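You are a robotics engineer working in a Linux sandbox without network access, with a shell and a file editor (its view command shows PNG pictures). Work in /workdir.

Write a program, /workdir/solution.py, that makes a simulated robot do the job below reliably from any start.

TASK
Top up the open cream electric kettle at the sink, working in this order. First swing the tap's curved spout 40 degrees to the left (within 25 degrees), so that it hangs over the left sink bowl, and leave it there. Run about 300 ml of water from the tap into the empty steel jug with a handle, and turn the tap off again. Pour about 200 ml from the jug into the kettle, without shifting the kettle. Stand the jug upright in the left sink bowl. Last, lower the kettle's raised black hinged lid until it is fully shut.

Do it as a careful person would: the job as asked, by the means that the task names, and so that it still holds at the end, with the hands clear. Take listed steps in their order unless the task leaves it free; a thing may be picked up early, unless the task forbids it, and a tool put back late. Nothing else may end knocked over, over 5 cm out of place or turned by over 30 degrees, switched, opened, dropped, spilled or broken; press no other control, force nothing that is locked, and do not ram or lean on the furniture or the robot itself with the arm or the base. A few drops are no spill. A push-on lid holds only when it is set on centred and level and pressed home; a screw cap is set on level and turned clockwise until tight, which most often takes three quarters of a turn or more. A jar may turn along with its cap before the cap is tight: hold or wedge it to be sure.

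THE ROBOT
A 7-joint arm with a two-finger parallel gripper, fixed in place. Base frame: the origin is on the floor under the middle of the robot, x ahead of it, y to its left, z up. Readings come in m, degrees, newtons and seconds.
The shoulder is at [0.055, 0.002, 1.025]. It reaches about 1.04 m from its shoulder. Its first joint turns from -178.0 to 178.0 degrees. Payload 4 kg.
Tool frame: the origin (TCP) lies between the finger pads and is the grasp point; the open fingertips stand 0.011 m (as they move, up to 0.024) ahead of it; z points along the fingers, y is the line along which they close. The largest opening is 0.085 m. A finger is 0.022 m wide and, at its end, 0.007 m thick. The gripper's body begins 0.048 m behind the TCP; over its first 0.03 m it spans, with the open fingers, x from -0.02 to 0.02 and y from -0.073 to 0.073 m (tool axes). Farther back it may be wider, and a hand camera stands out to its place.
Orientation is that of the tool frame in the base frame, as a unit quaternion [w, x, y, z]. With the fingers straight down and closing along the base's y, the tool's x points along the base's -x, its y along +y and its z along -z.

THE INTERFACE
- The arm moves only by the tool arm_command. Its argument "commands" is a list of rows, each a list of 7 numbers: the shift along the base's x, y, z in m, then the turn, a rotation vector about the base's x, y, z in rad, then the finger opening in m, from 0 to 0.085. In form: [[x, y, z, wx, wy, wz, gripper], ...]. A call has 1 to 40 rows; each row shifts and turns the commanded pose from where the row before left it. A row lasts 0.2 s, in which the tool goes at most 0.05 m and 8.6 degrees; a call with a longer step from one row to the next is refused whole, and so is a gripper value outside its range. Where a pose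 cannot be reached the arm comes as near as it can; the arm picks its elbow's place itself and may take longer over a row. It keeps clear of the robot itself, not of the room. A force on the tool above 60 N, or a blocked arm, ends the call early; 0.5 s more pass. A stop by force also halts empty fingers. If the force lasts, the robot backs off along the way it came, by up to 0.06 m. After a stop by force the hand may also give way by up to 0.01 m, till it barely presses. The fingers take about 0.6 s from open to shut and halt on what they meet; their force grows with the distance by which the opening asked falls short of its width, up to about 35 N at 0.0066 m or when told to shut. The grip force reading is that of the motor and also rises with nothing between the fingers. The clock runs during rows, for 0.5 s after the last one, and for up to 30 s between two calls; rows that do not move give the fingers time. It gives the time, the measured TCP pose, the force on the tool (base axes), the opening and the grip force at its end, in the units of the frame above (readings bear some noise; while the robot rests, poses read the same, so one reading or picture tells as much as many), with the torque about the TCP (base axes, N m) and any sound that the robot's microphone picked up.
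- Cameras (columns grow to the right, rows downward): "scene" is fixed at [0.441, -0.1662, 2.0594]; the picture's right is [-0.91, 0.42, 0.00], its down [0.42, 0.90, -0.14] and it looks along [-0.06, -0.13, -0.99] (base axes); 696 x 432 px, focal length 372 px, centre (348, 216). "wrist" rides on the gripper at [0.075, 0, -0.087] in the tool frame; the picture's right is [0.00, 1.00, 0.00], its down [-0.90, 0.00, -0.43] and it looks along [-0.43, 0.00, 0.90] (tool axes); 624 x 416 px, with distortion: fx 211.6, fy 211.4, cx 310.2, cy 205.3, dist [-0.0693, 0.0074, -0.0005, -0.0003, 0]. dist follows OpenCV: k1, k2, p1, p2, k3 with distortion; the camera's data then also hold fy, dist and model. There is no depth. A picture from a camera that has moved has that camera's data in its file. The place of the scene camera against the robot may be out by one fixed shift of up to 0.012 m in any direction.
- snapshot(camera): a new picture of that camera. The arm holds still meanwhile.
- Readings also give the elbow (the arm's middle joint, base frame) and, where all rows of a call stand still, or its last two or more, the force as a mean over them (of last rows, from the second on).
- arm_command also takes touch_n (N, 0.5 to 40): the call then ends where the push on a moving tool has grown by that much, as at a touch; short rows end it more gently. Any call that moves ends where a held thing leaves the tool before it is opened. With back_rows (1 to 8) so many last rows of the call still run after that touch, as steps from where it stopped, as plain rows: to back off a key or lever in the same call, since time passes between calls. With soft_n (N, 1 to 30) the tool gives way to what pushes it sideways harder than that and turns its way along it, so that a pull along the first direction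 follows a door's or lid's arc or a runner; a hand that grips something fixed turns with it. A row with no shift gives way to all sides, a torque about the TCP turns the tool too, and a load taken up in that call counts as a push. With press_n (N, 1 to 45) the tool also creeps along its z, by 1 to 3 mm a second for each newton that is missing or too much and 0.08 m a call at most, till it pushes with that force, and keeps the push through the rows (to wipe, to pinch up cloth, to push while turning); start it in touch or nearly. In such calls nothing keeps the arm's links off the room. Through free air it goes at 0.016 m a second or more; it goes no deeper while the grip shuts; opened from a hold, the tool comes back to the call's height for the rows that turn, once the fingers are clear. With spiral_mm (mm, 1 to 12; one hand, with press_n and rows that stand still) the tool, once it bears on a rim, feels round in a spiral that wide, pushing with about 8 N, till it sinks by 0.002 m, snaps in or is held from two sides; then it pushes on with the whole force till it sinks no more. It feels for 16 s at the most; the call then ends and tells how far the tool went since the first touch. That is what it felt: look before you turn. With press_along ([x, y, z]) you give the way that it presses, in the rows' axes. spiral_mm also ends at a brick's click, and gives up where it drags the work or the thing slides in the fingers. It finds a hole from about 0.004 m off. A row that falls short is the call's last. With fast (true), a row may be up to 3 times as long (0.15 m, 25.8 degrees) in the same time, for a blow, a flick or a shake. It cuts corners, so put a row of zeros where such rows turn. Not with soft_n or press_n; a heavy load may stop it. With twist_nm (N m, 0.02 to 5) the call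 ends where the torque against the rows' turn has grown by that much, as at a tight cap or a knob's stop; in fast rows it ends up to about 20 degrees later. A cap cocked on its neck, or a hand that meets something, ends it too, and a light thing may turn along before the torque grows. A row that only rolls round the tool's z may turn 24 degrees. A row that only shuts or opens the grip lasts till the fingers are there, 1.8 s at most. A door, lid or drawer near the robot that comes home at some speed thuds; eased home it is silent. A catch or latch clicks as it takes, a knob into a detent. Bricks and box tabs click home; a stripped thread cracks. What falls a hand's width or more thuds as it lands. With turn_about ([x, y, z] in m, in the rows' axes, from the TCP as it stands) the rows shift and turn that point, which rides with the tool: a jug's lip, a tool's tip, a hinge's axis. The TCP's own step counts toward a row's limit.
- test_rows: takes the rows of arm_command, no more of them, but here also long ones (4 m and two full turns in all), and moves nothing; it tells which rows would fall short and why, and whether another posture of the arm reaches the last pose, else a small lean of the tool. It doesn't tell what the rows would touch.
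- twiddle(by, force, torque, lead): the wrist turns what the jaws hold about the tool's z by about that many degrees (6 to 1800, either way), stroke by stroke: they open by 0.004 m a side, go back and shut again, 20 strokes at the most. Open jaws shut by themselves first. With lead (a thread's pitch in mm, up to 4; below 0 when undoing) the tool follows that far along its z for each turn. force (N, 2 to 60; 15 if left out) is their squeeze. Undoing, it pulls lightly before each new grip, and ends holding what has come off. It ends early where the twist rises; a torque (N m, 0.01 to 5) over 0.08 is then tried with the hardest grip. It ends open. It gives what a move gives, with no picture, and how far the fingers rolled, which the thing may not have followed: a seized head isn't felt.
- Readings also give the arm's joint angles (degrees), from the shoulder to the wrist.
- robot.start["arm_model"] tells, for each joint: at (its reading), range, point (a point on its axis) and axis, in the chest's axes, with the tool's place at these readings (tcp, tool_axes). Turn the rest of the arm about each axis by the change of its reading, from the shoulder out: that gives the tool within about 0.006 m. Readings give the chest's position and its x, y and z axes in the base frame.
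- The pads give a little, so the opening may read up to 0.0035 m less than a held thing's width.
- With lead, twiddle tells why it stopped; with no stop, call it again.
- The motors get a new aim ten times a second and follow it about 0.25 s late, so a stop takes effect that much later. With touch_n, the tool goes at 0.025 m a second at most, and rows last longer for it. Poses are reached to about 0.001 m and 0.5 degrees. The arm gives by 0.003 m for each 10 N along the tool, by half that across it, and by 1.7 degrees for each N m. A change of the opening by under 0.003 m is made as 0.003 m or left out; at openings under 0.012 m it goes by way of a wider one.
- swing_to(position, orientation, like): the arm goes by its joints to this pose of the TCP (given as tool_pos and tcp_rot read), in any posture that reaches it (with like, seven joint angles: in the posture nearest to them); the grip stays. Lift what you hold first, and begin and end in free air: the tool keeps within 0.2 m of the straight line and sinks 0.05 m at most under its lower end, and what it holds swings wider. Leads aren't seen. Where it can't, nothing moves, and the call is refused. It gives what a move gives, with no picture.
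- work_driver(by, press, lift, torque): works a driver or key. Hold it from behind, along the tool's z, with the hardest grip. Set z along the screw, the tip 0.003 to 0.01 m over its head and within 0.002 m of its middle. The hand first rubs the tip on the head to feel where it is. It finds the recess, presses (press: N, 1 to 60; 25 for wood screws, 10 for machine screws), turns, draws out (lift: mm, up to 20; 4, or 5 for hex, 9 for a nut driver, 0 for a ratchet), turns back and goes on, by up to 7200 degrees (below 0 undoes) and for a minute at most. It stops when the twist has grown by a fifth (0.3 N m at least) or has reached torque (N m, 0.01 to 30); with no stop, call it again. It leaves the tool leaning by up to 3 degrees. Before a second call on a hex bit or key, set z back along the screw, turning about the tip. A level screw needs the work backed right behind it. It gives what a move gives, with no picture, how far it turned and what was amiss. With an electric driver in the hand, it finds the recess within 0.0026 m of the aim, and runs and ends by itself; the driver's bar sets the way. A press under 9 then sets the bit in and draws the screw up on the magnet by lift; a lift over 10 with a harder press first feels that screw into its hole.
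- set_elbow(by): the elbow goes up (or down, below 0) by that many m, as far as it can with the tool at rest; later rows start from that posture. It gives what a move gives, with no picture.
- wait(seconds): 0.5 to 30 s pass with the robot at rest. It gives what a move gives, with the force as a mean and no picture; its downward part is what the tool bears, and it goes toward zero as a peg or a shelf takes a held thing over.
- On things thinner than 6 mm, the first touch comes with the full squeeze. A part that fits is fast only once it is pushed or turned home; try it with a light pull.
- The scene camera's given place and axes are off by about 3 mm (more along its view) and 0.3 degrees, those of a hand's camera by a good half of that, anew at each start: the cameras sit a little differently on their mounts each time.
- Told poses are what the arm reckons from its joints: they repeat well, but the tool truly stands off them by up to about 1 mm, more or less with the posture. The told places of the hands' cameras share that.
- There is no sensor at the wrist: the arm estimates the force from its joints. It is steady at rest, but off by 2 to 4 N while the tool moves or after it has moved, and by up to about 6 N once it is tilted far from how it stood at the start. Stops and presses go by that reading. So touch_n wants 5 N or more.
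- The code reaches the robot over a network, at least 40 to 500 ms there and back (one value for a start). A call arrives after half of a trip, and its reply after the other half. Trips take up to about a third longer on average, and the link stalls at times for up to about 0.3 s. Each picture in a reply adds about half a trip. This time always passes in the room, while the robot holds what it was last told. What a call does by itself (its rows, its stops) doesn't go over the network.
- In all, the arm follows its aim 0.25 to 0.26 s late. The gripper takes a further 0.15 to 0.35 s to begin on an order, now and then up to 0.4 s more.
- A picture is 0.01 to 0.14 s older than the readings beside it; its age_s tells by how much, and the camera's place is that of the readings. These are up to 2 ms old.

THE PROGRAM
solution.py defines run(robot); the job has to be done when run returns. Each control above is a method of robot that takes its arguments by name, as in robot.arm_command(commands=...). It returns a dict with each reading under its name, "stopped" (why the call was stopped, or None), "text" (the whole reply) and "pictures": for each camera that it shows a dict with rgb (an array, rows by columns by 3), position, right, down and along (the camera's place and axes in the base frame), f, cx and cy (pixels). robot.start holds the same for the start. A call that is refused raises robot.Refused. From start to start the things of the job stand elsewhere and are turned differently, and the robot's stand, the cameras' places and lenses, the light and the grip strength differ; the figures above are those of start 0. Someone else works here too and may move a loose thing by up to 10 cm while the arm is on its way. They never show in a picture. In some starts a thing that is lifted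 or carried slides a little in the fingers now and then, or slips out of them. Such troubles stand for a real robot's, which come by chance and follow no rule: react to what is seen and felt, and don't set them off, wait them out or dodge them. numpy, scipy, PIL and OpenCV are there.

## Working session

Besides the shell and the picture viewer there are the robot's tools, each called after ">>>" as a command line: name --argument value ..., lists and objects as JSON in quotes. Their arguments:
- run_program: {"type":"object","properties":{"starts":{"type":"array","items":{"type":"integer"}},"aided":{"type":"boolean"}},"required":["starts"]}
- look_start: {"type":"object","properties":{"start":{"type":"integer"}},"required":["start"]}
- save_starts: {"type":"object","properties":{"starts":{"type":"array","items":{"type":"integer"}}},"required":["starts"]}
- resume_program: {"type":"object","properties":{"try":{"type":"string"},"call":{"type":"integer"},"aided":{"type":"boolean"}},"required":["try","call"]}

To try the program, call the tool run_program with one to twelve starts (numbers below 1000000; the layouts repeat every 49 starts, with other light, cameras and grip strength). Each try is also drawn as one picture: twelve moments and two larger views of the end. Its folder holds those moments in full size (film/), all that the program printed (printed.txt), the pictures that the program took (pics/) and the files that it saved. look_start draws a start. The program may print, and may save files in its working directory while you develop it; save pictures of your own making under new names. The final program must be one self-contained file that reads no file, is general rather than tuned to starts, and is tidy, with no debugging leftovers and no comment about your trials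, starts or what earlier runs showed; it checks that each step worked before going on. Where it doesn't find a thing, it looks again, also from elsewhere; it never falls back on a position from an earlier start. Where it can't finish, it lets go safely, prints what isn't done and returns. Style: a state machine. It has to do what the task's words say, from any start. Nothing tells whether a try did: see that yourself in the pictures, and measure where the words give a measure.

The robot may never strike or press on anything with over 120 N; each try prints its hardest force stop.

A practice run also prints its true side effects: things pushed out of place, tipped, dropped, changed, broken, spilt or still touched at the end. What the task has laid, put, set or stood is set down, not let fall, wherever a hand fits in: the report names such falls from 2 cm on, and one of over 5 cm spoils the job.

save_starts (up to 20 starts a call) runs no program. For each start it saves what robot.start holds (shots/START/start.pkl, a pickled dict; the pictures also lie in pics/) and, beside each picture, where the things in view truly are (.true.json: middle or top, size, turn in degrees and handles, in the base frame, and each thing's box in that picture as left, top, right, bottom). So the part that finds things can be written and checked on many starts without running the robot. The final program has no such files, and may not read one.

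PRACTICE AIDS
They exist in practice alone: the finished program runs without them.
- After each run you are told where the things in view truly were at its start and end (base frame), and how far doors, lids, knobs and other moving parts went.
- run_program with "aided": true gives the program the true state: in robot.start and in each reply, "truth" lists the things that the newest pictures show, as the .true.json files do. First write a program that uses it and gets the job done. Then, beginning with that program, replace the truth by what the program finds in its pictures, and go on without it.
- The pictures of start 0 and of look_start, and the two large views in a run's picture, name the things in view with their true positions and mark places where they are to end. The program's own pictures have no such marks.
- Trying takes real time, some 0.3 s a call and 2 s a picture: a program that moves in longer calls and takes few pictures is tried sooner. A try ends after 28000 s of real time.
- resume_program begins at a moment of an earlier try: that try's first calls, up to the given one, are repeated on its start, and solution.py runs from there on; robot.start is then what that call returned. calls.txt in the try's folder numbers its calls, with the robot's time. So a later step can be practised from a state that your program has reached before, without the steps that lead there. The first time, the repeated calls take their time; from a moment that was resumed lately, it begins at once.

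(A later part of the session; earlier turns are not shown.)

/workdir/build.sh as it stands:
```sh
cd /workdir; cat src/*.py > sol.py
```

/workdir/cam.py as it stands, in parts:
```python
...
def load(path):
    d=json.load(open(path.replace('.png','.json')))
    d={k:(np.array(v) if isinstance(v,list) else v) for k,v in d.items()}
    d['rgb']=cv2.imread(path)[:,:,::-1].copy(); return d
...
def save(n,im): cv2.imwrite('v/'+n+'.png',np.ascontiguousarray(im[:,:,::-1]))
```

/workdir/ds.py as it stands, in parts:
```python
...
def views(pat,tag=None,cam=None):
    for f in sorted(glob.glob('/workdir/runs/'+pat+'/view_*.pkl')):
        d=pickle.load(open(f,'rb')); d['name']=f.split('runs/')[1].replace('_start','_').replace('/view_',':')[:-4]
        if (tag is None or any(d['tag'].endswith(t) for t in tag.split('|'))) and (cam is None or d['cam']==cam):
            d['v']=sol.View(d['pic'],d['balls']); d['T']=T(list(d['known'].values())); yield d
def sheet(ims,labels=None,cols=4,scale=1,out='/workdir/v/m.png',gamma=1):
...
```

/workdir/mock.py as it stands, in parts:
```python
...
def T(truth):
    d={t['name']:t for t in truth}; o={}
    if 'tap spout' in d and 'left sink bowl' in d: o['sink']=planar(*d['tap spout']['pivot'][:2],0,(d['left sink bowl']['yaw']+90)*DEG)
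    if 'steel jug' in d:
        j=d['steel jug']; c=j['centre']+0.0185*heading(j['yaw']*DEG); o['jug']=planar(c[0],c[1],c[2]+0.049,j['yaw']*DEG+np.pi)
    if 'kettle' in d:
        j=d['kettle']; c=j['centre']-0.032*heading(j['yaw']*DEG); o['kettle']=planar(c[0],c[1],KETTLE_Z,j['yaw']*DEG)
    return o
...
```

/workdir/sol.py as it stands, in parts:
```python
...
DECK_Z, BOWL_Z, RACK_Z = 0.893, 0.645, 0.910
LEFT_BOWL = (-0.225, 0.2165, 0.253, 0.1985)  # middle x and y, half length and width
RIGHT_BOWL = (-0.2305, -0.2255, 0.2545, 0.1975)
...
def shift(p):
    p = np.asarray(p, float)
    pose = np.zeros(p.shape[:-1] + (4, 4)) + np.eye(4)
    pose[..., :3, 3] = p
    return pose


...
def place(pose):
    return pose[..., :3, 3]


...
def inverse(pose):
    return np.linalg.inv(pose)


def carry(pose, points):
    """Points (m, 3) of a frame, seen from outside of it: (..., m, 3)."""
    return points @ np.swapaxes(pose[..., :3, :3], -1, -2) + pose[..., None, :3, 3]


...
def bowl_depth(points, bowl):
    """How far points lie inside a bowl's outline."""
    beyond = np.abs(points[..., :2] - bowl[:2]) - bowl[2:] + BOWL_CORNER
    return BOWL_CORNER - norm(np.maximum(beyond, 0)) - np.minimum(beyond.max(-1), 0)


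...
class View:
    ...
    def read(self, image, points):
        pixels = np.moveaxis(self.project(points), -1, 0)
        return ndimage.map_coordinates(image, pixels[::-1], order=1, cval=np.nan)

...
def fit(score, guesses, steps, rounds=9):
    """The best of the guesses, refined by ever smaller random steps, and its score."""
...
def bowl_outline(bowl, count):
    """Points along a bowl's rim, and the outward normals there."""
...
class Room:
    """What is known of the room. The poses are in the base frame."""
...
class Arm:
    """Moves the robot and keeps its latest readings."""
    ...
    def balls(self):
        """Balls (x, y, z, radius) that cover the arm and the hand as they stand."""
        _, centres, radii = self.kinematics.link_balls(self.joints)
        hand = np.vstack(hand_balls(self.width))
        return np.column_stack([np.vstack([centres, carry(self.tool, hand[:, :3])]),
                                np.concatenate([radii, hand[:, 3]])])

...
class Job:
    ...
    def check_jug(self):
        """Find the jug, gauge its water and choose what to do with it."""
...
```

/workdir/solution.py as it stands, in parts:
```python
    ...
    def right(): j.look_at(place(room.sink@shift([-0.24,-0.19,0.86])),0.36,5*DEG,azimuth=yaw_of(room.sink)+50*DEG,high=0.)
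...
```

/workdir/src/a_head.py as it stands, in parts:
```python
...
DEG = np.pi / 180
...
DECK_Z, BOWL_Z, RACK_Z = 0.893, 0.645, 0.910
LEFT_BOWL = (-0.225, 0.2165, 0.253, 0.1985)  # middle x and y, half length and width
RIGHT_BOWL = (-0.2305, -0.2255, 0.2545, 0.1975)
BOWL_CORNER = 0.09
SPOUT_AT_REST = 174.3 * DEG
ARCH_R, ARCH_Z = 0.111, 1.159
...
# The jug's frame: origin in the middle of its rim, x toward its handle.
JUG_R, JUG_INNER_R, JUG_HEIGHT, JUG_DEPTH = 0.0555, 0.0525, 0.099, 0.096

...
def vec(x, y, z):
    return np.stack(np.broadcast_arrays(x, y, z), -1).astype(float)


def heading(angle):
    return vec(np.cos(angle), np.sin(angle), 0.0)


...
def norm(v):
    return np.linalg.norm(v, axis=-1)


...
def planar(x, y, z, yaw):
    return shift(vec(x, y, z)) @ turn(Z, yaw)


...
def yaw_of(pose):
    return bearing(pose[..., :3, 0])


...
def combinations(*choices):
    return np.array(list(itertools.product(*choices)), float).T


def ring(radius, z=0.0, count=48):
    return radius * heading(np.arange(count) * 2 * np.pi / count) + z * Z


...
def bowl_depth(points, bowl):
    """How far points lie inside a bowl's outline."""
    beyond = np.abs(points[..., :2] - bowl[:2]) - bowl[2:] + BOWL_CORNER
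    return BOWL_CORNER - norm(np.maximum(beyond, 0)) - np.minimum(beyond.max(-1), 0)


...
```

View /workdir/v/m.png

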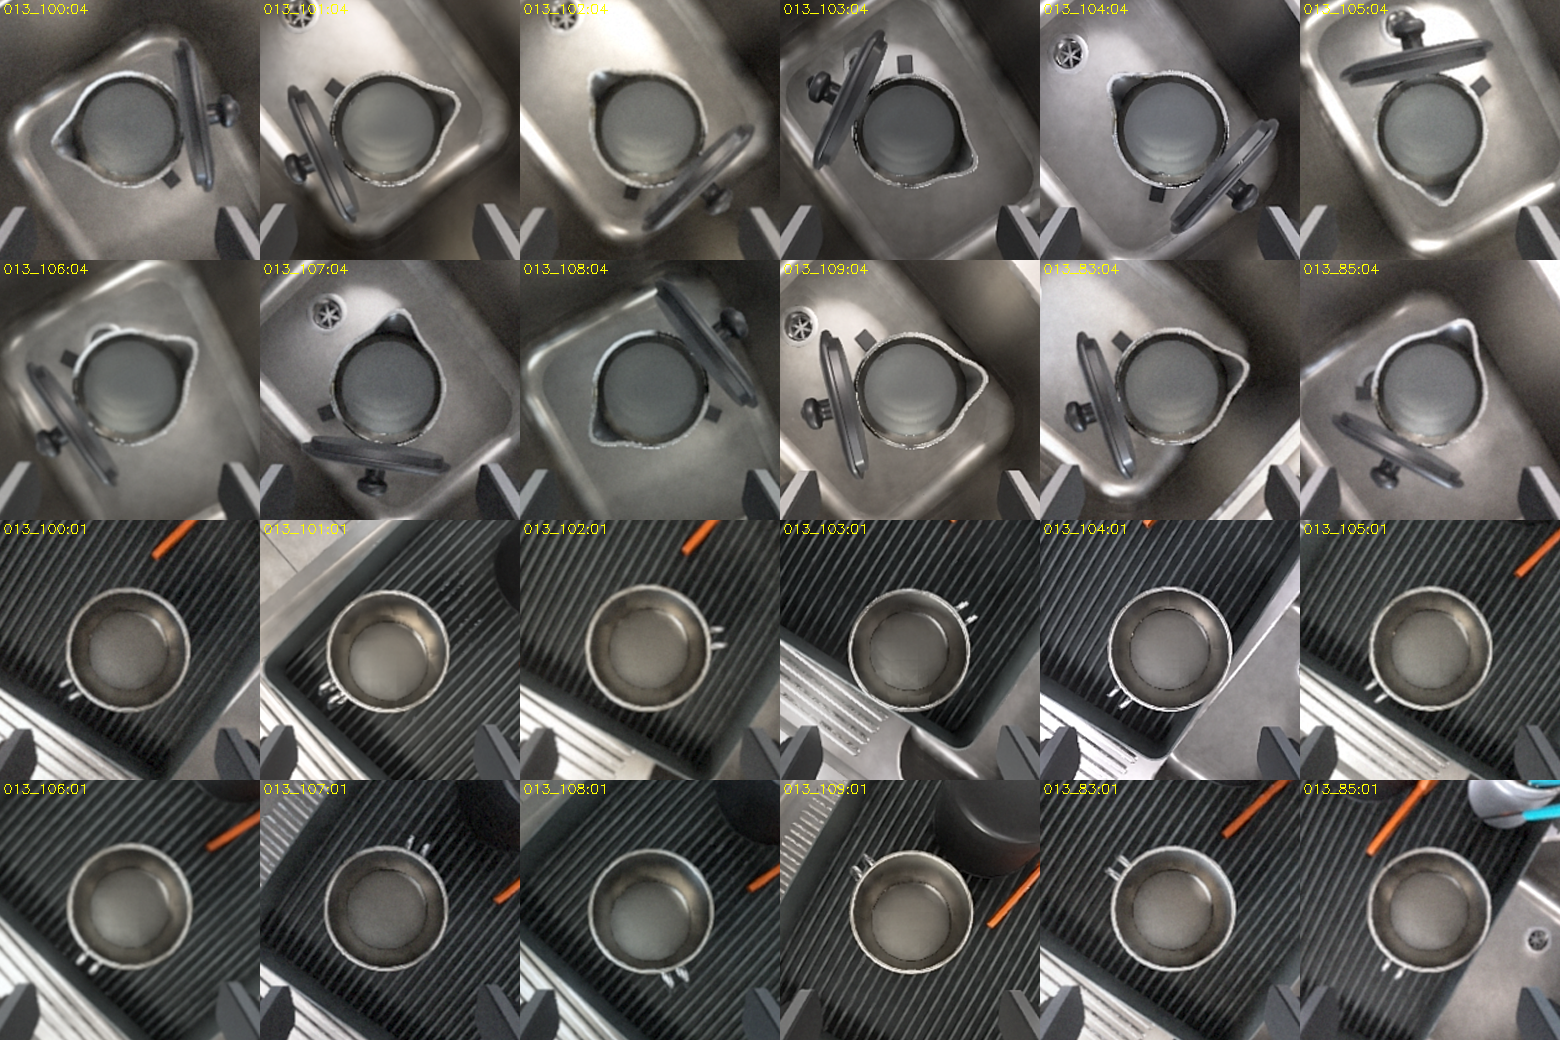

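```bash
cd /workdir && export OMP_NUM_THREADS=1 && cat > t1.py <<'E'
from ds import *
L=list(views('013*','left.look_at|right.look_at'))
# measure edge offsets vs position on outline, and facing
offs=np.linspace(-0.025,0.025,101)
import collections
rows=[]
for b,bowl in enumerate((LEFT_BOWL,RIGHT_BOWL)):
    P,N=bowl_outline(bowl,80)
    for d in L:
        v=d['v']; S=d['T']['sink']
        g=ndimage.gaussian_filter(np.log(v.rgb.astype(np.float32)+12).mean(-1),0.7); g[np.isnan(v.grey)]=np.nan
        pts=P[:,None]+offs[:,None]*N[:,None]
        prof=v.read(g,carry(S,pts.reshape(-1,3))).reshape(80,-1)
        dd=prof[:,6:]-prof[:,:-6]
        cam=place(inverse(S)@shift(v.position))
        for i in range(80):
            if np.isnan(dd[i]).any(): continue
            k=np.argmax(dd[i]); slope=(P[i]-cam)@N[i]/(cam[2]-DECK_Z)
            rows.append((b,i,offs[k+3],dd[i,k],slope,'left' in d['tag'],L.index(d)//2 if False else [x['name'] for x in L].index(d['name'])//2))
R=np.array(rows,float); np.save('v/edge.npy',R)
for b,bowl in enumerate((LEFT_BOWL,RIGHT_BOWL)):
    P,N=bowl_outline(bowl,80)
    for i in range(0,80,2):
        s=''
        for l in (1,0):
            m=R[(R[:,0]==b)&(R[:,1]==i)&(R[:,5]==l)]
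            s+=' | n%2d off %5.1f sd %4.1f c %.2f sl %5.2f'%(len(m),np.median(m[:,2])*1e3,1.5*np.median(abs(m[:,2]-np.median(m[:,2])))*1e3,np.median(m[:,3]),np.median(m[:,4])) if len(m)>2 else ' | '+' '*38
        print(b,i,'%6.3f %6.3f'%tuple(P[i,:2]),s)
E
python3 t1.py
```

```text
0 0  0.028  0.325  | n12 off  -3.5 sd  1.5 c 0.71 sl  0.90 |                                       
0 2  0.019  0.365  | n12 off  -5.5 sd  2.6 c 0.61 sl  1.01 |                                       
0 4 -0.007  0.396  | n12 off  -5.3 sd  4.9 c 0.32 sl  0.98 |                                       
0 6 -0.045  0.413  | n12 off   1.7 sd 15.4 c 0.70 sl  0.80 |                                       
0 8 -0.086  0.415  | n12 off  12.5 sd 15.4 c 0.76 sl  0.73 |                                       
0 10 -0.127  0.415  | n12 off   7.2 sd 16.5 c 0.77 sl  0.72 |                                       
0 12 -0.168  0.415  |                                        |                                       
0 14 -0.210  0.415  |                                        | n 6 off -11.8 sd 10.9 c 0.08 sl  1.91
0 16 -0.251  0.415  |                                        | n 6 off  15.8 sd 10.5 c 0.06 sl  1.91
0 18 -0.292  0.415  |                                        | n 5 off  12.5 sd 16.5 c 0.06 sl  1.91
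0 20 -0.334  0.415  | n12 off  -6.2 sd  4.1 c 0.78 sl  0.68 | n 5 off   9.5 sd  6.7 c 0.07 sl  1.91
0 22 -0.375  0.415  | n 3 off -22.0 sd  1.5 c 0.05 sl  0.69 | n11 off -14.5 sd  2.2 c 0.27 sl  1.93
0 24 -0.416  0.411  |                                        | n 6 off -12.5 sd  4.1 c 0.44 sl  1.97
0 26 -0.451  0.390  |                                        | n 6 off  -7.8 sd  5.2 c 0.48 sl  1.73
0 28 -0.473  0.355  |                                        | n 6 off  -3.0 sd  4.1 c 0.59 sl  1.20
0 30 -0.478  0.314  |                                        | n11 off   2.5 sd  2.3 c 0.66 sl  0.81
0 32 -0.478  0.273  |                                        | n12 off   2.5 sd  1.5 c 0.64 sl  0.76
0 34 -0.478  0.232  | n12 off   0.3 sd  1.9 c 0.82 sl  0.66 | n12 off   2.5 sd  1.5 c 0.76 sl  0.73
0 36 -0.478  0.191  | n12 off   0.0 sd  2.2 c 0.82 sl  0.65 | n12 off   2.0 sd  1.9 c 0.82 sl  0.70
0 38 -0.478  0.149  |                                        | n12 off   2.0 sd  2.3 c 0.74 sl  0.68
0 40 -0.478  0.108  |                                        | n12 off   2.0 sd  2.3 c 0.71 sl  0.66
0 42 -0.469  0.068  |                                        | n12 off   7.5 sd  3.0 c 0.51 sl  0.19
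0 44 -0.443  0.037  | n12 off   1.5 sd  1.9 c 0.62 sl  0.71 | n11 off   6.5 sd  0.8 c 0.65 sl -0.27
0 46 -0.405  0.020  | n12 off   0.5 sd  1.5 c 0.82 sl  0.60 | n12 off   5.0 sd  1.1 c 0.80 sl -0.61
0 48 -0.364  0.018  | n12 off   0.3 sd  1.1 c 0.92 sl  0.55 | n12 off   5.7 sd  1.5 c 0.40 sl -0.67
0 50 -0.323  0.018  | n12 off  -0.3 sd  1.9 c 0.83 sl  0.54 | n12 off   5.7 sd  1.1 c 0.25 sl -0.69
0 52 -0.282  0.018  | n12 off  -0.3 sd  1.9 c 0.71 sl  0.53 | n12 off   6.0 sd  1.5 c 0.31 sl -0.70
0 54 -0.240  0.018  | n12 off   0.8 sd  1.5 c 0.53 sl  0.52 | n12 off   6.2 sd  1.1 c 0.26 sl -0.70
0 56 -0.199  0.018  | n12 off   0.3 sd  1.1 c 0.52 sl  0.52 | n12 off   6.5 sd  0.8 c 0.37 sl -0.71
0 58 -0.158  0.018  | n12 off   0.5 sd  2.2 c 0.57 sl  0.52 | n12 off   2.2 sd  7.1 c 0.44 sl -0.71
0 60 -0.116  0.018  | n12 off   0.5 sd  1.5 c 0.65 sl  0.52 | n12 off   6.7 sd  2.3 c 0.41 sl -0.71
0 62 -0.075  0.018  | n12 off   0.0 sd  1.9 c 0.72 sl  0.53 | n12 off   4.7 sd  1.9 c 0.63 sl -0.70
0 64 -0.034  0.022  | n12 off   0.3 sd  1.5 c 0.61 sl  0.71 | n12 off   4.0 sd  1.9 c 0.62 sl -0.47
0 66  0.001  0.043  | n12 off   0.3 sd  2.2 c 0.40 sl  0.89 | n12 off  21.2 sd  2.6 c 0.55 sl  0.00
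0 68  0.023  0.078  | n12 off  -2.5 sd  1.5 c 0.54 sl  0.94 |                                       
0 70  0.028  0.119  | n12 off  -2.5 sd  2.2 c 0.62 sl  0.91 |                                       
0 72  0.028  0.160  | n12 off  -2.5 sd  1.9 c 0.60 sl  0.90 |                                       
0 74  0.028  0.201  | n12 off  -2.5 sd  1.5 c 0.61 sl  0.89 |                                       
0 76  0.028  0.242  | n12 off  -3.0 sd  1.5 c 0.58 sl  0.89 |                                       
0 78  0.028  0.284  | n12 off  -3.0 sd  1.5 c 0.63 sl  0.89 |                                       
1 0  0.024 -0.118  |                                        | n12 off  -5.8 sd  2.6 c 0.60 sl  0.88
1 2  0.015 -0.078  | n12 off  -4.5 sd  2.3 c 0.55 sl  0.40 | n12 off  -4.8 sd  3.4 c 0.50 sl  0.94
1 4 -0.011 -0.047  | n12 off  14.0 sd  3.4 c 0.28 sl -0.11 | n12 off  -2.3 sd  2.2 c 0.52 sl  0.87
1 6 -0.049 -0.030  | n12 off   3.0 sd  2.6 c 0.69 sl -0.54 | n12 off  -2.0 sd  2.2 c 0.79 sl  0.67
1 8 -0.090 -0.028  | n12 off   3.5 sd  3.0 c 0.88 sl -0.62 | n12 off  -1.3 sd  1.9 c 0.84 sl  0.60
1 10 -0.131 -0.028  | n12 off   3.5 sd  2.6 c 0.60 sl -0.64 | n12 off  -1.3 sd  1.9 c 0.83 sl  0.59
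1 12 -0.173 -0.028  | n12 off  -4.3 sd  8.3 c 0.30 sl -0.65 | n12 off  -0.8 sd  1.5 c 0.78 sl  0.58
1 14 -0.214 -0.028  | n12 off   2.2 sd  4.5 c 0.58 sl -0.66 | n12 off  -1.3 sd  1.1 c 0.74 sl  0.57
1 16 -0.255 -0.028  | n12 off   3.0 sd  4.5 c 0.57 sl -0.67 | n12 off  -1.0 sd  1.5 c 0.78 sl  0.56
1 18 -0.297 -0.028  | n12 off   5.0 sd  2.2 c 0.52 sl -0.67 | n12 off  -1.0 sd  1.1 c 0.75 sl  0.56
1 20 -0.338 -0.028  | n12 off   4.5 sd  2.2 c 0.32 sl -0.67 | n12 off  -1.0 sd  1.5 c 0.65 sl  0.56
1 22 -0.379 -0.028  | n12 off   6.0 sd  4.1 c 0.20 sl -0.67 | n11 off  -0.5 sd  0.8 c 0.63 sl  0.57
1 24 -0.420 -0.032  | n12 off   4.2 sd  2.2 c 0.67 sl -0.52 | n11 off  -0.5 sd  0.8 c 0.58 sl  0.67
1 26 -0.456 -0.052  | n12 off   3.5 sd  2.2 c 0.67 sl -0.15 | n11 off   1.0 sd  2.2 c 0.64 sl  0.77
1 28 -0.479 -0.086  | n12 off   0.3 sd  2.6 c 0.78 sl  0.31 | n 6 off   0.8 sd  2.6 c 0.60 sl  0.77
1 30 -0.485 -0.126  | n12 off  -1.0 sd  3.0 c 0.81 sl  0.59 |                                       
1 32 -0.485 -0.168  | n12 off  -1.8 sd  3.0 c 0.89 sl  0.59 |                                       
1 34 -0.485 -0.209  | n12 off  -2.3 sd  3.0 c 1.02 sl  0.61 | n 5 off   1.5 sd  1.5 c 0.52 sl  0.67
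1 36 -0.485 -0.250  | n12 off  -2.5 sd  2.6 c 1.03 sl  0.63 | n 5 off   6.0 sd 19.5 c 0.07 sl  0.67
1 38 -0.485 -0.292  | n12 off  -2.8 sd  3.4 c 1.00 sl  0.65 | n 6 off   0.2 sd  3.8 c 0.74 sl  0.68
1 40 -0.485 -0.333  | n12 off  -3.5 sd  3.4 c 0.96 sl  0.68 |                                       
1 42 -0.476 -0.373  | n10 off  -4.0 sd  4.9 c 0.58 sl  1.35 |                                       
1 44 -0.450 -0.404  | n11 off  -5.5 sd  4.5 c 0.38 sl  1.79 |                                       
1 46 -0.412 -0.421  | n12 off  -8.2 sd  4.9 c 0.27 sl  1.93 |                                       
1 48 -0.371 -0.423  | n12 off  -8.2 sd  4.5 c 0.29 sl  1.90 | n 5 off  -5.5 sd  0.0 c 0.73 sl  0.68
1 50 -0.330 -0.423  | n12 off  -7.8 sd  4.5 c 0.21 sl  1.89 |                                       
1 52 -0.288 -0.423  | n12 off  -7.5 sd  4.1 c 0.23 sl  1.88 | n 6 off  -3.3 sd  2.6 c 0.45 sl  0.64
1 54 -0.247 -0.423  | n12 off  -7.0 sd  9.0 c 0.23 sl  1.87 |                                       
1 56 -0.206 -0.423  |                                        |                                       
1 58 -0.164 -0.423  |                                        | n 6 off  -5.8 sd  1.1 c 0.57 sl  0.65
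1 60 -0.123 -0.423  |                                        | n 6 off  -6.0 sd  1.1 c 0.61 sl  0.65
1 62 -0.082 -0.423  |                                        | n12 off  -4.8 sd  3.4 c 0.65 sl  0.65
1 64 -0.041 -0.419  |                                        | n12 off  -5.3 sd  3.4 c 0.51 sl  0.80
1 66 -0.005 -0.399  |                                        | n12 off  -6.0 sd  3.8 c 0.48 sl  0.96
1 68  0.018 -0.365  |                                        | n12 off  -6.0 sd  3.0 c 0.55 sl  0.97
1 70  0.024 -0.325  |                                        | n12 off  -5.0 sd  3.0 c 0.71 sl  0.91
1 72  0.024 -0.283  |                                        | n12 off  -5.3 sd  3.0 c 0.67 sl  0.89
1 74  0.024 -0.242  |                                        | n12 off  -5.0 sd  3.0 c 0.54 sl  0.88
1 76  0.024 -0.201  |                                        | n12 off  -5.3 sd  3.0 c 0.52 sl  0.88
1 78  0.024 -0.159  |                                        | n12 off  -5.5 sd  3.0 c 0.60 sl  0.88
```

```bash
cd /workdir && export OMP_NUM_THREADS=1 && cat > t2.py <<'E'
from ds import *
L=list(views('013*','left.look_at|right.look_at'))
R=np.load('v/edge.npy')
R=R[(R[:,3]>0.35)&(abs(R[:,2])<0.013)]
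rays=[];cams=[];axes=[]
out=[bowl_outline(b,80) for b in (LEFT_BOWL,RIGHT_BOWL)]
for r in R:
    d=L[int(r[6])*2+(0 if r[5] else 1)]; P,N=out[int(r[0])]; S=d['T']['sink']; p=P[int(r[1])]+r[2]*N[int(r[1])]
    c=place(inverse(S)@shift(d['v'].position)); cams.append(c); rays.append(p-c); axes.append(d['v'].axes@S[:3,:3])
rays,cams,axes=map(np.array,(rays,cams,axes)); st=R[:,6].astype(int); b=R[:,0].astype(int)
def res(x):
    off=x[10:].reshape(12,6)
    c=cams+np.einsum('ni,nij->nj',off[st,:3],axes); ry=rays+np.cross(np.einsum('ni,nij->nj',off[st,3:],axes),rays)
    p=c+ry*((x[9]-c[:,2])/ry[:,2])[:,None]
    sol.BOWL_CORNER=x[8]
    d=np.where(b==0,bowl_depth(p,tuple(x[:4])),bowl_depth(p,tuple(x[4:8])))
    return np.concatenate([d/0.001,(off/np.array([.0015,.0015,.003,.003,.003,.003])).ravel()])
x0=np.concatenate([LEFT_BOWL,RIGHT_BOWL,[.09,.889],np.zeros(72)])
o=optimize.least_squares(res,x0,loss='soft_l1',x_scale=0.001)
print(o.x[:10]); print(o.x[10:].reshape(12,6)*1e3); print(np.percentile(abs(res(o.x)[:len(R)]),[50,80,95]))
E
python3 t2.py
```

```text
[-0.2272  0.2123  0.2548  0.1975 -0.2322 -0.2253  0.2548  0.1972  0.0878  0.889 ]
[[ 2.4626  0.0521 -1.1494  0.1679  1.3473  1.9597]
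 [ 1.6308  0.5369 -2.3259 -0.1249  2.3086  2.1005]
 [ 2.9434  1.1353  0.993   0.8726 -2.5368  3.4226]
 [ 1.6997 -0.7366 -2.3796  0.7103  2.4736 -1.0637]
 [ 1.4339  2.4907  1.8277  5.7439  2.4541 -1.5118]
 [ 0.0867  0.0485 -1.4044 -0.3703  1.1305 -3.5791]
 [ 1.2107  3.1724 -1.677   1.3424 -2.4329 -0.3024]
 [ 1.7339  1.1533  1.6713 -2.2548  4.8141  2.3898]
 [ 0.6479 -1.2268  3.0238 -0.0083 -0.3872 -1.3202]
 [-0.8627 -2.308  -0.3271 -1.8491  1.2847 -2.7583]
 [-1.5229  1.8152  1.3605  1.8987 -1.0802  0.4588]
 [ 1.4099 -0.0226 -0.9717  2.1587 -0.4573 -1.352 ]]
[0.5205 1.092  2.4099]
```

```bash
cd /workdir && export OMP_NUM_THREADS=1 && python3 - <<'E'
import re
s=open('src/a_head.py').read()
s=s.replace('''LEFT_BOWL = (-0.225, 0.2165, 0.253, 0.1985)  # middle x and y, half length and width
RIGHT_BOWL = (-0.2305, -0.2255, 0.2545, 0.1975)
BOWL_CORNER = 0.09
''','''LEFT_BOWL, RIGHT_BOWL = np.array([-0.227, 0.2123]), np.array([-0.232, -0.2253])  # middles
BOWL_HALF, BOWL_CORNER, BOWL_EDGE_Z = np.array([0.2548, 0.1974]), 0.088, 0.889
''')
s=s.replace("np.abs(points[..., :2] - bowl[:2]) - bowl[2:] + BOWL_CORNER","np.abs(points[..., :2] - bowl) - BOWL_HALF + BOWL_CORNER")
open('src/a_head.py','w').write(s)
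E
cat > src/b_see.py <<'E'
# ---------------------------------------------------------------- pictures

class View:
    """A picture and its camera. What the balls (x, y, z, radius) hide is blanked out."""

    def __init__(self, picture, balls, misfit=np.zeros(3)):
        self.rgb = np.asarray(picture["rgb"])
        self.axes = np.array([picture["right"], picture["down"], picture["along"]])
        self.position = picture["position"] + misfit @ self.axes
        self.focal = np.array([picture["f"], picture.get("fy", picture["f"])])
        self.centre = np.array([picture["cx"], picture["cy"]])
        self.distortion = np.array(picture.get("dist", np.zeros(5)), float)
        self.light = np.log(self.rgb.astype(np.float32) + 12)
        self.blank = np.where(self.hidden(balls), np.nan, 0).astype(np.float32)
        self.greys = {}

    def hidden(self, balls):
        pixels = np.indices(self.rgb.shape[:2])[::-1].reshape(2, -1).T
        flat = cv2.undistortPoints(((pixels - self.centre) / self.focal)[:, None], np.eye(3),
                                   self.distortion)[:, 0]
        rays = vec(*flat.T, 1.0) @ self.axes
        rays /= norm(rays)[:, None]
        hidden = np.zeros(len(rays), bool)
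        for toward, radius in zip(balls[:, :3] - self.position, balls[:, 3]):
            if norm(toward) > radius + 0.012:
                hidden |= rays @ toward > np.sqrt(toward @ toward - radius ** 2)
        return hidden.reshape(self.rgb.shape[:2])

    def grey(self, blur):
        """The logarithm of the brightness, blurred by so many pixels."""
        if blur not in self.greys:
            self.greys[blur] = cv2.GaussianBlur(self.light.mean(-1), (0, 0), blur) + self.blank
        return self.greys[blur]

    def project(self, points):
        """The pixels of points; those far out of sight get pixels off the picture."""
        x, y, z = np.moveaxis((points - self.position) @ self.axes.T, -1, 0)
        x, y = x / np.maximum(z, 1e-6), y / np.maximum(z, 1e-6)
        r2 = x * x + y * y
        k1, k2, p1, p2, k3 = self.distortion
        scale = 1 + r2 * (k1 + r2 * (k2 + r2 * k3)) + 2 * (p2 * x + p1 * y)
        bent = np.stack([x * scale + p2 * r2, y * scale + p1 * r2], -1)
        return np.where(r2[..., None] < 4.5, bent * self.focal + self.centre, -100.0)

    def read(self, image, points):
        pixels = np.moveaxis(self.project(points), -1, 0)
        return ndimage.map_coordinates(image, pixels[::-1], order=1, cval=np.nan)

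    def pixel_size(self, point):
        return norm(point - self.position) / self.focal[0]


class Line:
    """A line on a thing: points along it, and the directions across it."""

    def __init__(self, corners, count, closed=True):
        corners = np.vstack([corners, corners[:1]]) if closed else np.array(corners)
        marks = np.concatenate([[0], np.cumsum(norm(np.diff(corners, axis=0)))])
        ends = np.transpose([np.interp(np.linspace(0, marks[-1], 2 * count + 1), marks, column)
                             for column in corners.T])
        self.points = ends[1::2]
        across = np.cross(np.diff(ends[::2], axis=0), Z)
        self.across = across / norm(across)[:, None]

    def probe(self, view, poses, width, sides):
        """The brightness at so many widths beside the line; a width is 1.5 pixels at least."""
        pixel = view.pixel_size(np.mean(carry(poses, self.points[:1]), (0, 1)))
        width = max(width, 1.5 * pixel)
        image = view.grey(max(round(0.8 * width / pixel) / 2, 0.5))
        return [view.read(image, carry(poses, self.points + side * width * self.across))
                for side in sides]

    def step(self, view, poses, width):
        """How much brighter it is outside of the line than inside, from -1 to 1."""
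        inside, outside = self.probe(view, poses, width, (-1, 1))
        return saturate(outside - inside, 0.4)

    def ridge(self, view, poses, width):
        """How much brighter the line is than both of its sides, from -1 to 1."""
        inside, on, outside = self.probe(view, poses, width, (-1, 0, 1))
        return saturate(on - np.maximum(inside, outside) * 0.75 - np.minimum(inside, outside) * 0.25, 0.15)


def saturate(contrast, scale):
    return contrast / (np.abs(contrast) + scale)


def support(evidence, doubt=0.3):
    """The mean of the probes that are in sight, discounted where these are few."""
    evidence = np.concatenate(evidence, -1)
    seen = np.isfinite(evidence).sum(-1)
    return np.nansum(evidence, -1) / (seen + doubt * (evidence.shape[-1] - seen))


def peaks(score, guesses, apart, count):
    """The best guesses, each of which differs from the better ones by more than apart."""
    scores = np.concatenate([score(part) for part in np.array_split(guesses, len(guesses) // 2000 + 1)])
    guesses, best = guesses[np.argsort(-scores)], []
    while len(best) < count and len(guesses):
        best.append(guesses[0])
        guesses = guesses[(np.abs(guesses - guesses[0]) > apart).any(-1)]
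    return best


def climb(score, guess, spread, rounds=10):
    """The numbers near a guess that score best, and their score (the cross-entropy method)."""
    random, covariance = np.random.default_rng(0), np.diag(np.square(spread))
    for _ in range(rounds):
        steps = random.multivariate_normal(np.zeros(len(guess)), covariance, 50 * len(guess))
        steps = steps[np.argsort(-score(guess + steps))[:7 * len(guess)]]
        guess, covariance = guess + steps.mean(0), steps.T @ steps / len(steps)
    return guess, score(guess[None])[0]


def bowl_edge(bowl):
    around = heading((np.arange(64) + 0.5) * np.pi / 32)
    corners = bowl + (BOWL_HALF - BOWL_CORNER) * np.sign(around[:, :2])
    return Line(vec(*corners.T, BOWL_EDGE_Z) + BOWL_CORNER * around, 56)


BOWL_EDGES = [bowl_edge(LEFT_BOWL), bowl_edge(RIGHT_BOWL)]
JUG_RIM = Line(ring(JUG_R, count=96), 48)


def sink_from_above(view, shoulder):
    """The sink's pose, roughly; the robot stands somewhere before it."""
    def pose(numbers):
        x, y, yaw = np.transpose(numbers)
        return planar(*shoulder[:2], 0.0, yaw) @ shift(vec(x + 0.8, y, 0.0))

    def score(width):
        return lambda numbers: support([edge.step(view, pose(numbers), width) for edge in BOWL_EDGES])
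    guesses = combinations(np.arange(-0.2, 0.21, 0.03), np.arange(-0.45, 0.2, 0.03), np.arange(-100, 61, 2.5) * DEG).T
    fits = [climb(score(0.006), guess, [0.015, 0.015, 1.2 * DEG])
            for guess in peaks(score(0.02), guesses, [0.06, 0.15, 10 * DEG], 4)]
    numbers, best = max(fits, key=lambda fit: fit[1])
    return pose(numbers), best, sorted(f[1] for f in fits)


def sink_from_near(views, sink):
    """The sink's pose, and how far the hand's camera sits off its told place."""
    def pose(numbers):
        x, y, yaw = np.transpose(numbers[..., :3])
        return sink @ planar(x - 0.23, y, 0.0, yaw) @ shift(0.23 * X)

    def score(width):
        def rate(numbers):
            misfit = numbers[:, 3:]
            return support([edge.step(view, shift(-misfit @ view.axes) @ pose(numbers), width)
                            for view in views for edge in BOWL_EDGES]) - 0.002 * norm(misfit / [0.0015, 0.0015, 0.003]) ** 2
        return rate
    numbers, _ = climb(score(0.008), np.zeros(6), [0.008, 0.008, 0.01, 0.001, 0.001, 0.002], 6)
    numbers, best = climb(score(0.0035), numbers, [0.002, 0.002, 0.003, 0.001, 0.001, 0.002])
    return pose(numbers), numbers[3:], best

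E
sh build.sh; cat >> ds.py <<'E'
def scene(k):
    st=pickle.load(open(f'/workdir/shots/{k}/start.pkl','rb'))
    class R: start=st
    arm=sol.Arm(R,sol.Room()); import mock,json
    return sol.View(st['pictures']['scene'],arm.balls()),arm,T(json.load(open(f'/workdir/shots/{k}/pics/000_scene.true.json'))['things'])
def err(a,b):
    e=inverse(b)@a; return np.append(place(e)*1e3,yaw_of(e)/DEG)
E
cat > t1.py <<'E'
from ds import *
import time
np.set_printoptions(precision=2)
L=list(views('013*','left.look_at|right.look_at'))
r=np.random.default_rng(1)
for a,b in zip(L[::2],L[1::2]):
    t=time.time(); S=a['T']['sink']; g=S@planar(*r.normal(0,.008,2),0,r.normal(0,.01))
    s,m,sc=sink_from_near([a['v'],b['v']],g); print(a['name'],err(g,S),err(s,S),m*1e3,round(sc,2),round(time.time()-t,1))
for k in range(0,60,5):
    v,arm,Tr=scene(k); t=time.time(); s,sc,al=sink_from_above(v,arm.kinematics.shoulder); print(k,err(s,Tr['sink']),np.array(al),round(time.time()-t,1))
E
python3 t1.py
```

```text
013_100:02 [2.76 6.57 0.   0.19] [ 0.14  0.06  0.   -0.17] [ 1.94  0.09 -1.24] 0.58 0.2
013_101:02 [-10.43   7.24   0.     0.26] [0.91 0.73 0.   0.02] [ 1.86 -0.26 -2.43] 0.56 0.2
013_102:02 [-4.3   4.65  0.    0.21] [1.37 1.48 0.   0.11] [ 0.49 -0.5   1.85] 0.55 0.2
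013_103:02 [2.35 0.23 0.   0.31] [-2.04  1.23  0.   -0.16] [ 0.85  0.71 -4.29] 0.54 0.2
013_104:02 [-5.89 -1.3   0.   -0.28] [ 1.76  0.72  0.   -0.21] [ 1.52 -0.69  0.21] 0.57 0.2
013_105:02 [ 4.79  0.32  0.   -0.17] [-1.57 -0.79  0.   -0.17] [-0.26  1.43 -1.58] 0.54 0.2
013_106:02 [-6.26 -2.06  0.    0.  ] [ 0.95 -0.    0.    0.02] [-0.34  1.19 -1.19] 0.57 0.2
013_107:02 [-2.2  10.35  0.    0.58] [ 1.4   0.65  0.   -0.04] [2.71 0.76 1.56] 0.54 0.2
013_108:02 [-21.69 -15.11   0.    -0.1 ] [-1.58 -0.82  0.   -0.1 ] [ 0.11 -0.28  2.61] 0.6 0.2
013_109:02 [-3.38  1.71  0.    0.12] [-1.8  -1.92  0.   -0.23] [-0.06 -0.34 -0.41] 0.53 0.2
013_83:02 [16.94 -8.9   0.   -0.22] [-0.18 -2.07  0.   -0.14] [-1.7   1.88  0.18] 0.56 0.2
013_85:02 [16.34  5.17  0.    0.38] [-1.67 -1.31  0.   -0.31] [ 0.29  0.35 -1.67] 0.55 0.2
0 [-3.4   1.32  0.    0.16] [0.22 0.24 0.25 0.61] 0.4
5 [ 7.35 -9.32  0.    0.17] [0.17 0.21 0.22 0.6 ] 0.4
10 [ -2.32 -10.81   0.     0.62] [0.22 0.26 0.41 0.67] 0.4
15 [-2.01  4.64  0.   -0.29] [0.2  0.3  0.75 0.75] 0.4
20 [-12.72   9.28   0.     0.06] [0.21 0.23 0.23 0.55] 0.4
25 [10.47  5.67  0.    0.08] [0.24 0.34 0.61 0.61] 0.4
30 [10.37 -1.55  0.    0.42] [0.23 0.27 0.36 0.64] 0.4
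35 [-4.73  4.32  0.   -0.07] [0.22 0.26 0.62 0.65] 0.4
40 [-2.83 -4.87  0.    0.11] [0.22 0.29 0.7  0.7 ] 0.4
45 [ 7.37  7.96  0.   -0.08] [0.17 0.2  0.51 0.71] 0.4
50 [-3.32  0.15  0.    0.15] [0.18 0.29 0.7  0.7 ] 0.4
55 [-9.11 -0.72  0.    0.41] [0.18 0.22 0.45 0.7 ] 0.4
```

```bash
cd /workdir && export OMP_NUM_THREADS=1 && cat > t1.py <<'E'
from ds import *
np.set_printoptions(precision=2)
E=[]
for k in range(60):
    v,arm,Tr=scene(k); s,sc,al=sink_from_above(v,arm.kinematics.shoulder); E.append([*err(s,Tr['sink']),sc])
E=np.array(E); print(E.min(0),E.max(0))
# mean appearance of kettle and jug in own frame
def rect(v,pose,z=0,half=0.13,n=260):
    g=np.linspace(-half,half,n); P=vec(g[None,:],-g[:,None],z)
    return np.dstack([v.read(v.light[...,c],carry(pose,P.reshape(-1,3))).reshape(n,n) for c in range(3)])
L=list(views('013*','left.look_at|right.look_at')); M={}
for a,b in zip(L[::2],L[1::2]): M[a['name'][:-3]]=sink_from_near([a['v'],b['v']],a['T']['sink'])[1]
pickle.dump(M,open('v/misfit.pkl','wb'))
ims=[]
for tag,key,z,half in (('kettle.look_at','kettle',0,.1),('rack.look_at','jug',0,.1),('rack.look_at','jug',-.012,.1)):
    A=[rect(View(d['pic'],d['balls'],M[d['name'][:-3]]),d['T'][key],z,half,500) for d in views('013*',tag)]
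    A=np.array(A); A=A-np.nanmean(A,(1,2,3))[:,None,None,None]; im=np.clip(np.exp(np.nanmean(A,0))*110,0,255).astype(np.uint8).copy()
    for r in (0.05,0.06,0.07,0.08): 
        for s in (-1,1): cv2.line(im,(int(250+s*r*2500),246),(int(250+s*r*2500),254),(255,0,0),1); cv2.line(im,(246,int(250+s*r*2500)),(254,int(250+s*r*2500)),(255,0,0),1)
    ims.append(im)
sheet(ims,None,3)
E
python3 t1.py
```

```text
[-12.72 -15.94   0.    -0.69   0.53] [16.99 11.53  0.    0.7   0.75]
```

View /workdir/v/m.png

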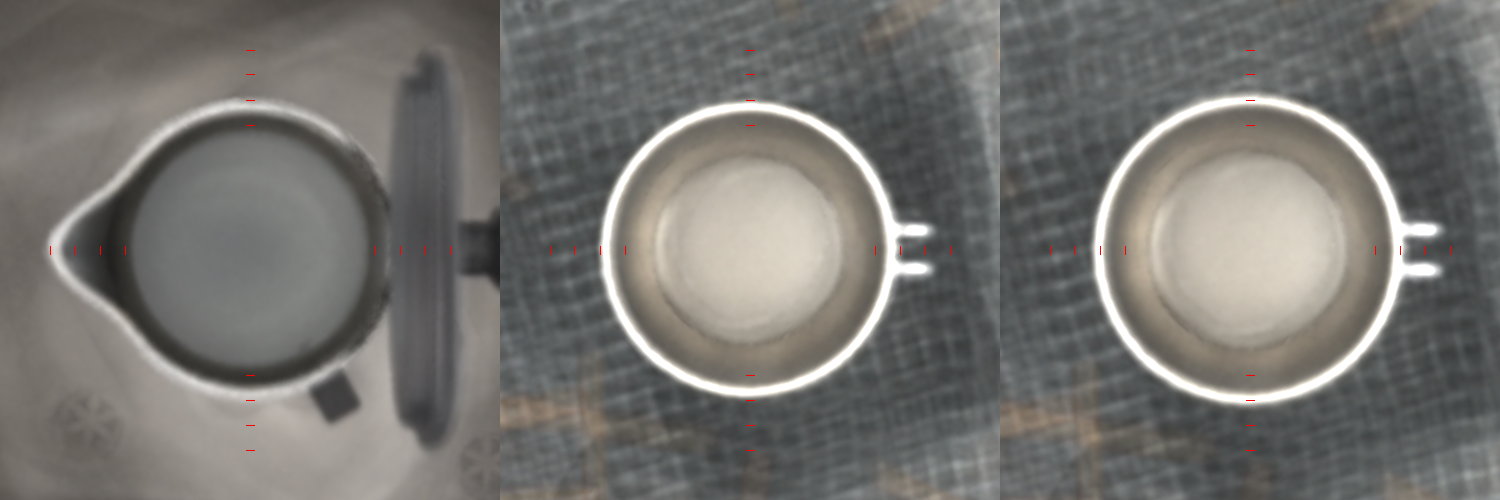

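```bash
cd /workdir && export OMP_NUM_THREADS=1 && cat > t1.py <<'E'
from ds import *
np.set_printoptions(precision=4)
d=next(views('013*','rack.look_at')); print(d['known']['steel jug']); print(d['known']['kettle'])
M=pickle.load(open('v/misfit.pkl','rb'))
for s in ('012_start12','012_start46','012_start1'):
    L=list(views(s,'survey.look_at')); o=sink_from_near([d['v'] for d in L],L[0]['T']['sink']); M[L[0]['name'][:-3]]=o[1]; print(s,err(o[0],L[0]['T']['sink']),o[1:])
pickle.dump(M,open('v/misfit.pkl','wb'))
for d in views('012_start12'): print(d['name'],d['tag'],end='; ')
print()
for d in list(views('013*','rack.look_at'))+list(views('012*','pick_up|check_jug.look_at')):
    v=View(d['pic'],d['balls'],M[d['name'][:-3]]); J=d['T']['jug']
    def sc(n):
        P=J@shift(vec(n[:,0],n[:,1],0)); P=P@(np.eye(4)*vec(n[:,2]/JUG_R,n[:,2]/JUG_R,1)[:,None,[0,1,2,2]])
        return support([JUG_RIM.ridge(v,P,0.003)])
    n,s=climb(sc,np.array([0,0,.056]),[.002,.002,.001]); print(d['name'],d['tag'][-18:],'dist %.3f z %.4f'%(v.position[2]-J[2,3],J[2,3]),n*1e3,round(s,2))
E
python3 t1.py
```

```text
{'name': 'steel jug', 'centre': [0.735, -0.05, 0.96], 'size': [0.151, 0.114, 0.1], 'yaw': -63.0, 'tilt': 0, 'foot_top_z': [0.91, 1.01]}
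{'name': 'kettle', 'centre': [0.236, -0.759, 0.743], 'size': [0.219, 0.156, 0.196], 'yaw': -154.0, 'tilt': 0, 'foot_top_z': [0.645, 0.841], 'handles': [[0.152, -0.801, 0.758]]}
012_start12 [ 0.1043 -1.0036  0.     -0.2553] (array([0.0005, 0.0004, 0.0012]), np.float64(0.5725758688887373))
012_start46 [0.6702 1.9064 0.     0.1025] (array([-0.0009,  0.0006,  0.0009]), np.float64(0.49559846064935076))
012_start1 [ 0.6506 -1.8585  0.      0.0619] (array([ 0.0003,  0.0008, -0.0011]), np.float64(0.5500437510678096))
012_12:01 survey.look_at; 012_12:02 survey.look_at; 012_12:03 check_jug.look_at; 012_12:04 fetch_jug.pick_up; 012_12:05 fetch_jug.pick_up.check_grip; 012_12:06 place_jug.check_grip; 012_12:07 check_jug.look_at; 012_12:08 check_jug.look_at; 012_12:09 check_jug.look_at; 012_12:10 take_jug.find_kettle.look_at; 012_12:11 take_jug.pick_up; 012_12:12 take_jug.pick_up.check_grip; 012_12:13 pour.carry_jug.check_grip; 012_12:14 pour; 012_12:15 pour.carry_jug.check_grip; 012_12:16 pour.check_grip; 012_12:17 pour; 012_12:18 pour; 012_12:19 pour; 012_12:20 pour; 012_12:21 pour.check_grip; 012_12:22 place_jug.check_grip; 012_12:23 check_jug.look_at; 012_12:24 shut_lid.find_kettle.look_at; 012_12:25 shut_lid; 012_12:26 shut_lid; 012_12:27 shut_lid; 012_12:28 shut_lid; 012_12:29 shut_lid; 012_12:30 shut_lid; 012_12:31 shut_lid.look_at; 
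013_100:01 rack.look_at dist 0.251 z 1.0090 [ 0.977   0.7448 57.2538] 0.82
013_101:01 rack.look_at dist 0.250 z 1.0090 [ 0.5876  0.0179 57.1422] 0.82
013_102:01 rack.look_at dist 0.248 z 1.0090 [-1.3769  1.1273 57.1779] 0.81
013_103:01 rack.look_at dist 0.254 z 1.0090 [-1.4668 -1.3729 57.2782] 0.81
013_104:01 rack.look_at dist 0.250 z 1.0090 [-1.0638  0.5458 57.4732] 0.82
013_105:01 rack.look_at dist 0.252 z 1.0090 [ 0.7287  0.8811 57.003 ] 0.83
013_106:01 rack.look_at dist 0.252 z 1.0090 [-0.1603 -1.4001 57.3763] 0.79
013_107:01 rack.look_at dist 0.249 z 1.0090 [-1.7004  0.578  57.0491] 0.84
013_108:01 rack.look_at dist 0.245 z 1.0090 [ 1.085   0.2882 57.0644] 0.81
013_109:01 rack.look_at dist 0.248 z 1.0090 [-1.6319  0.3602 56.8913] 0.84
013_83:01 rack.look_at dist 0.251 z 1.0090 [-2.2019  1.1866 57.2754] 0.82
013_85:01 rack.look_at dist 0.251 z 1.0090 [ 1.4804 -0.2865 57.1808] 0.8
012_1:03 check_jug.look_at dist 0.190 z 1.0090 [-1.2442  0.0276 57.1331] 0.82
012_1:04 fetch_jug.pick_up dist 0.169 z 1.0090 [-1.7292 -0.2411 57.2672] 0.73
012_1:07 check_jug.look_at dist 0.190 z 0.7440 [ 0.4549  0.2294 57.2728] 0.71
012_1:08 check_jug.look_at dist 0.189 z 0.7440 [ 0.3581 -0.0734 57.2835] 0.71
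012_1:09 check_jug.look_at dist 0.189 z 0.7440 [ 1.2275 -0.5864 57.4844] 0.71
012_1:11 take_jug.pick_up dist 0.169 z 0.7440 [-0.6141 -0.0337 57.5014] 0.45
012_1:23 check_jug.look_at dist 0.191 z 0.7440 [ 0.2326 -0.7615 57.2897] 0.65
012_12:03 check_jug.look_at dist 0.187 z 1.0090 [-0.8666 -0.4346 56.9968] 0.78
012_12:04 fetch_jug.pick_up dist 0.167 z 1.0090 [-0.7322 -0.9996 57.1153] 0.76
012_12:07 check_jug.look_at dist 0.187 z 0.7440 [-0.6176 -0.2687 57.3651] 0.6
012_12:08 check_jug.look_at dist 0.186 z 0.7440 [-0.8486 -0.2673 57.4731] 0.61
012_12:09 check_jug.look_at dist 0.186 z 0.7440 [-1.038  -0.2076 57.3895] 0.61
012_12:11 take_jug.pick_up dist 0.162 z 0.7440 [ 0.1329 -0.817  57.3481] 0.42
012_12:23 check_jug.look_at dist 0.188 z 0.7440 [-0.7141  0.8096 57.6444] 0.56
012_46:03 check_jug.look_at dist 0.188 z 1.0090 [-1.9684  0.6217 57.0587] 0.8
012_46:04 fetch_jug.pick_up dist 0.168 z 1.0090 [-1.5867  0.4699 57.0394] 0.74
012_46:07 check_jug.look_at dist 0.189 z 0.7440 [-1.8227  0.649  57.192 ] 0.69
012_46:08 check_jug.look_at dist 0.187 z 0.7440 [-1.5975  0.8363 57.1331] 0.71
012_46:09 check_jug.look_at dist 0.187 z 0.7440 [-1.8145  0.9599 57.2196] 0.72
012_46:11 take_jug.pick_up dist 0.167 z 0.7440 [-1.6356  0.3262 57.2752] 0.44
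012_46:23 check_jug.look_at dist 0.190 z 0.7440 [-1.9263  1.364  57.4794] 0.68
```

```bash
cd /workdir && export OMP_NUM_THREADS=1 && sed -i 's/^JUG_R, JUG_INNER_R, JUG_HEIGHT, JUG_DEPTH = 0.0555/JUG_R, JUG_INNER_R, JUG_HEIGHT, JUG_DEPTH = 0.057/' src/a_head.py && sh build.sh && cat >> ds.py <<'E'
MIS=pickle.load(open('/workdir/v/misfit.pkl','rb'))
def cal(d): return View(d['pic'],d['balls'],MIS.get(d['name'][:-3],np.zeros(3)))
E
python3 -c "
from ds import *
L=[d for d in views('012_start12') if d['name'][-2:] in ('04','05','11','12','16','21')]
sheet([d['v'].rgb for d in L],[d['name']+' '+d['tag'] for d in L],3,1,gamma=0.8)
"
```

```text
(no output)
```

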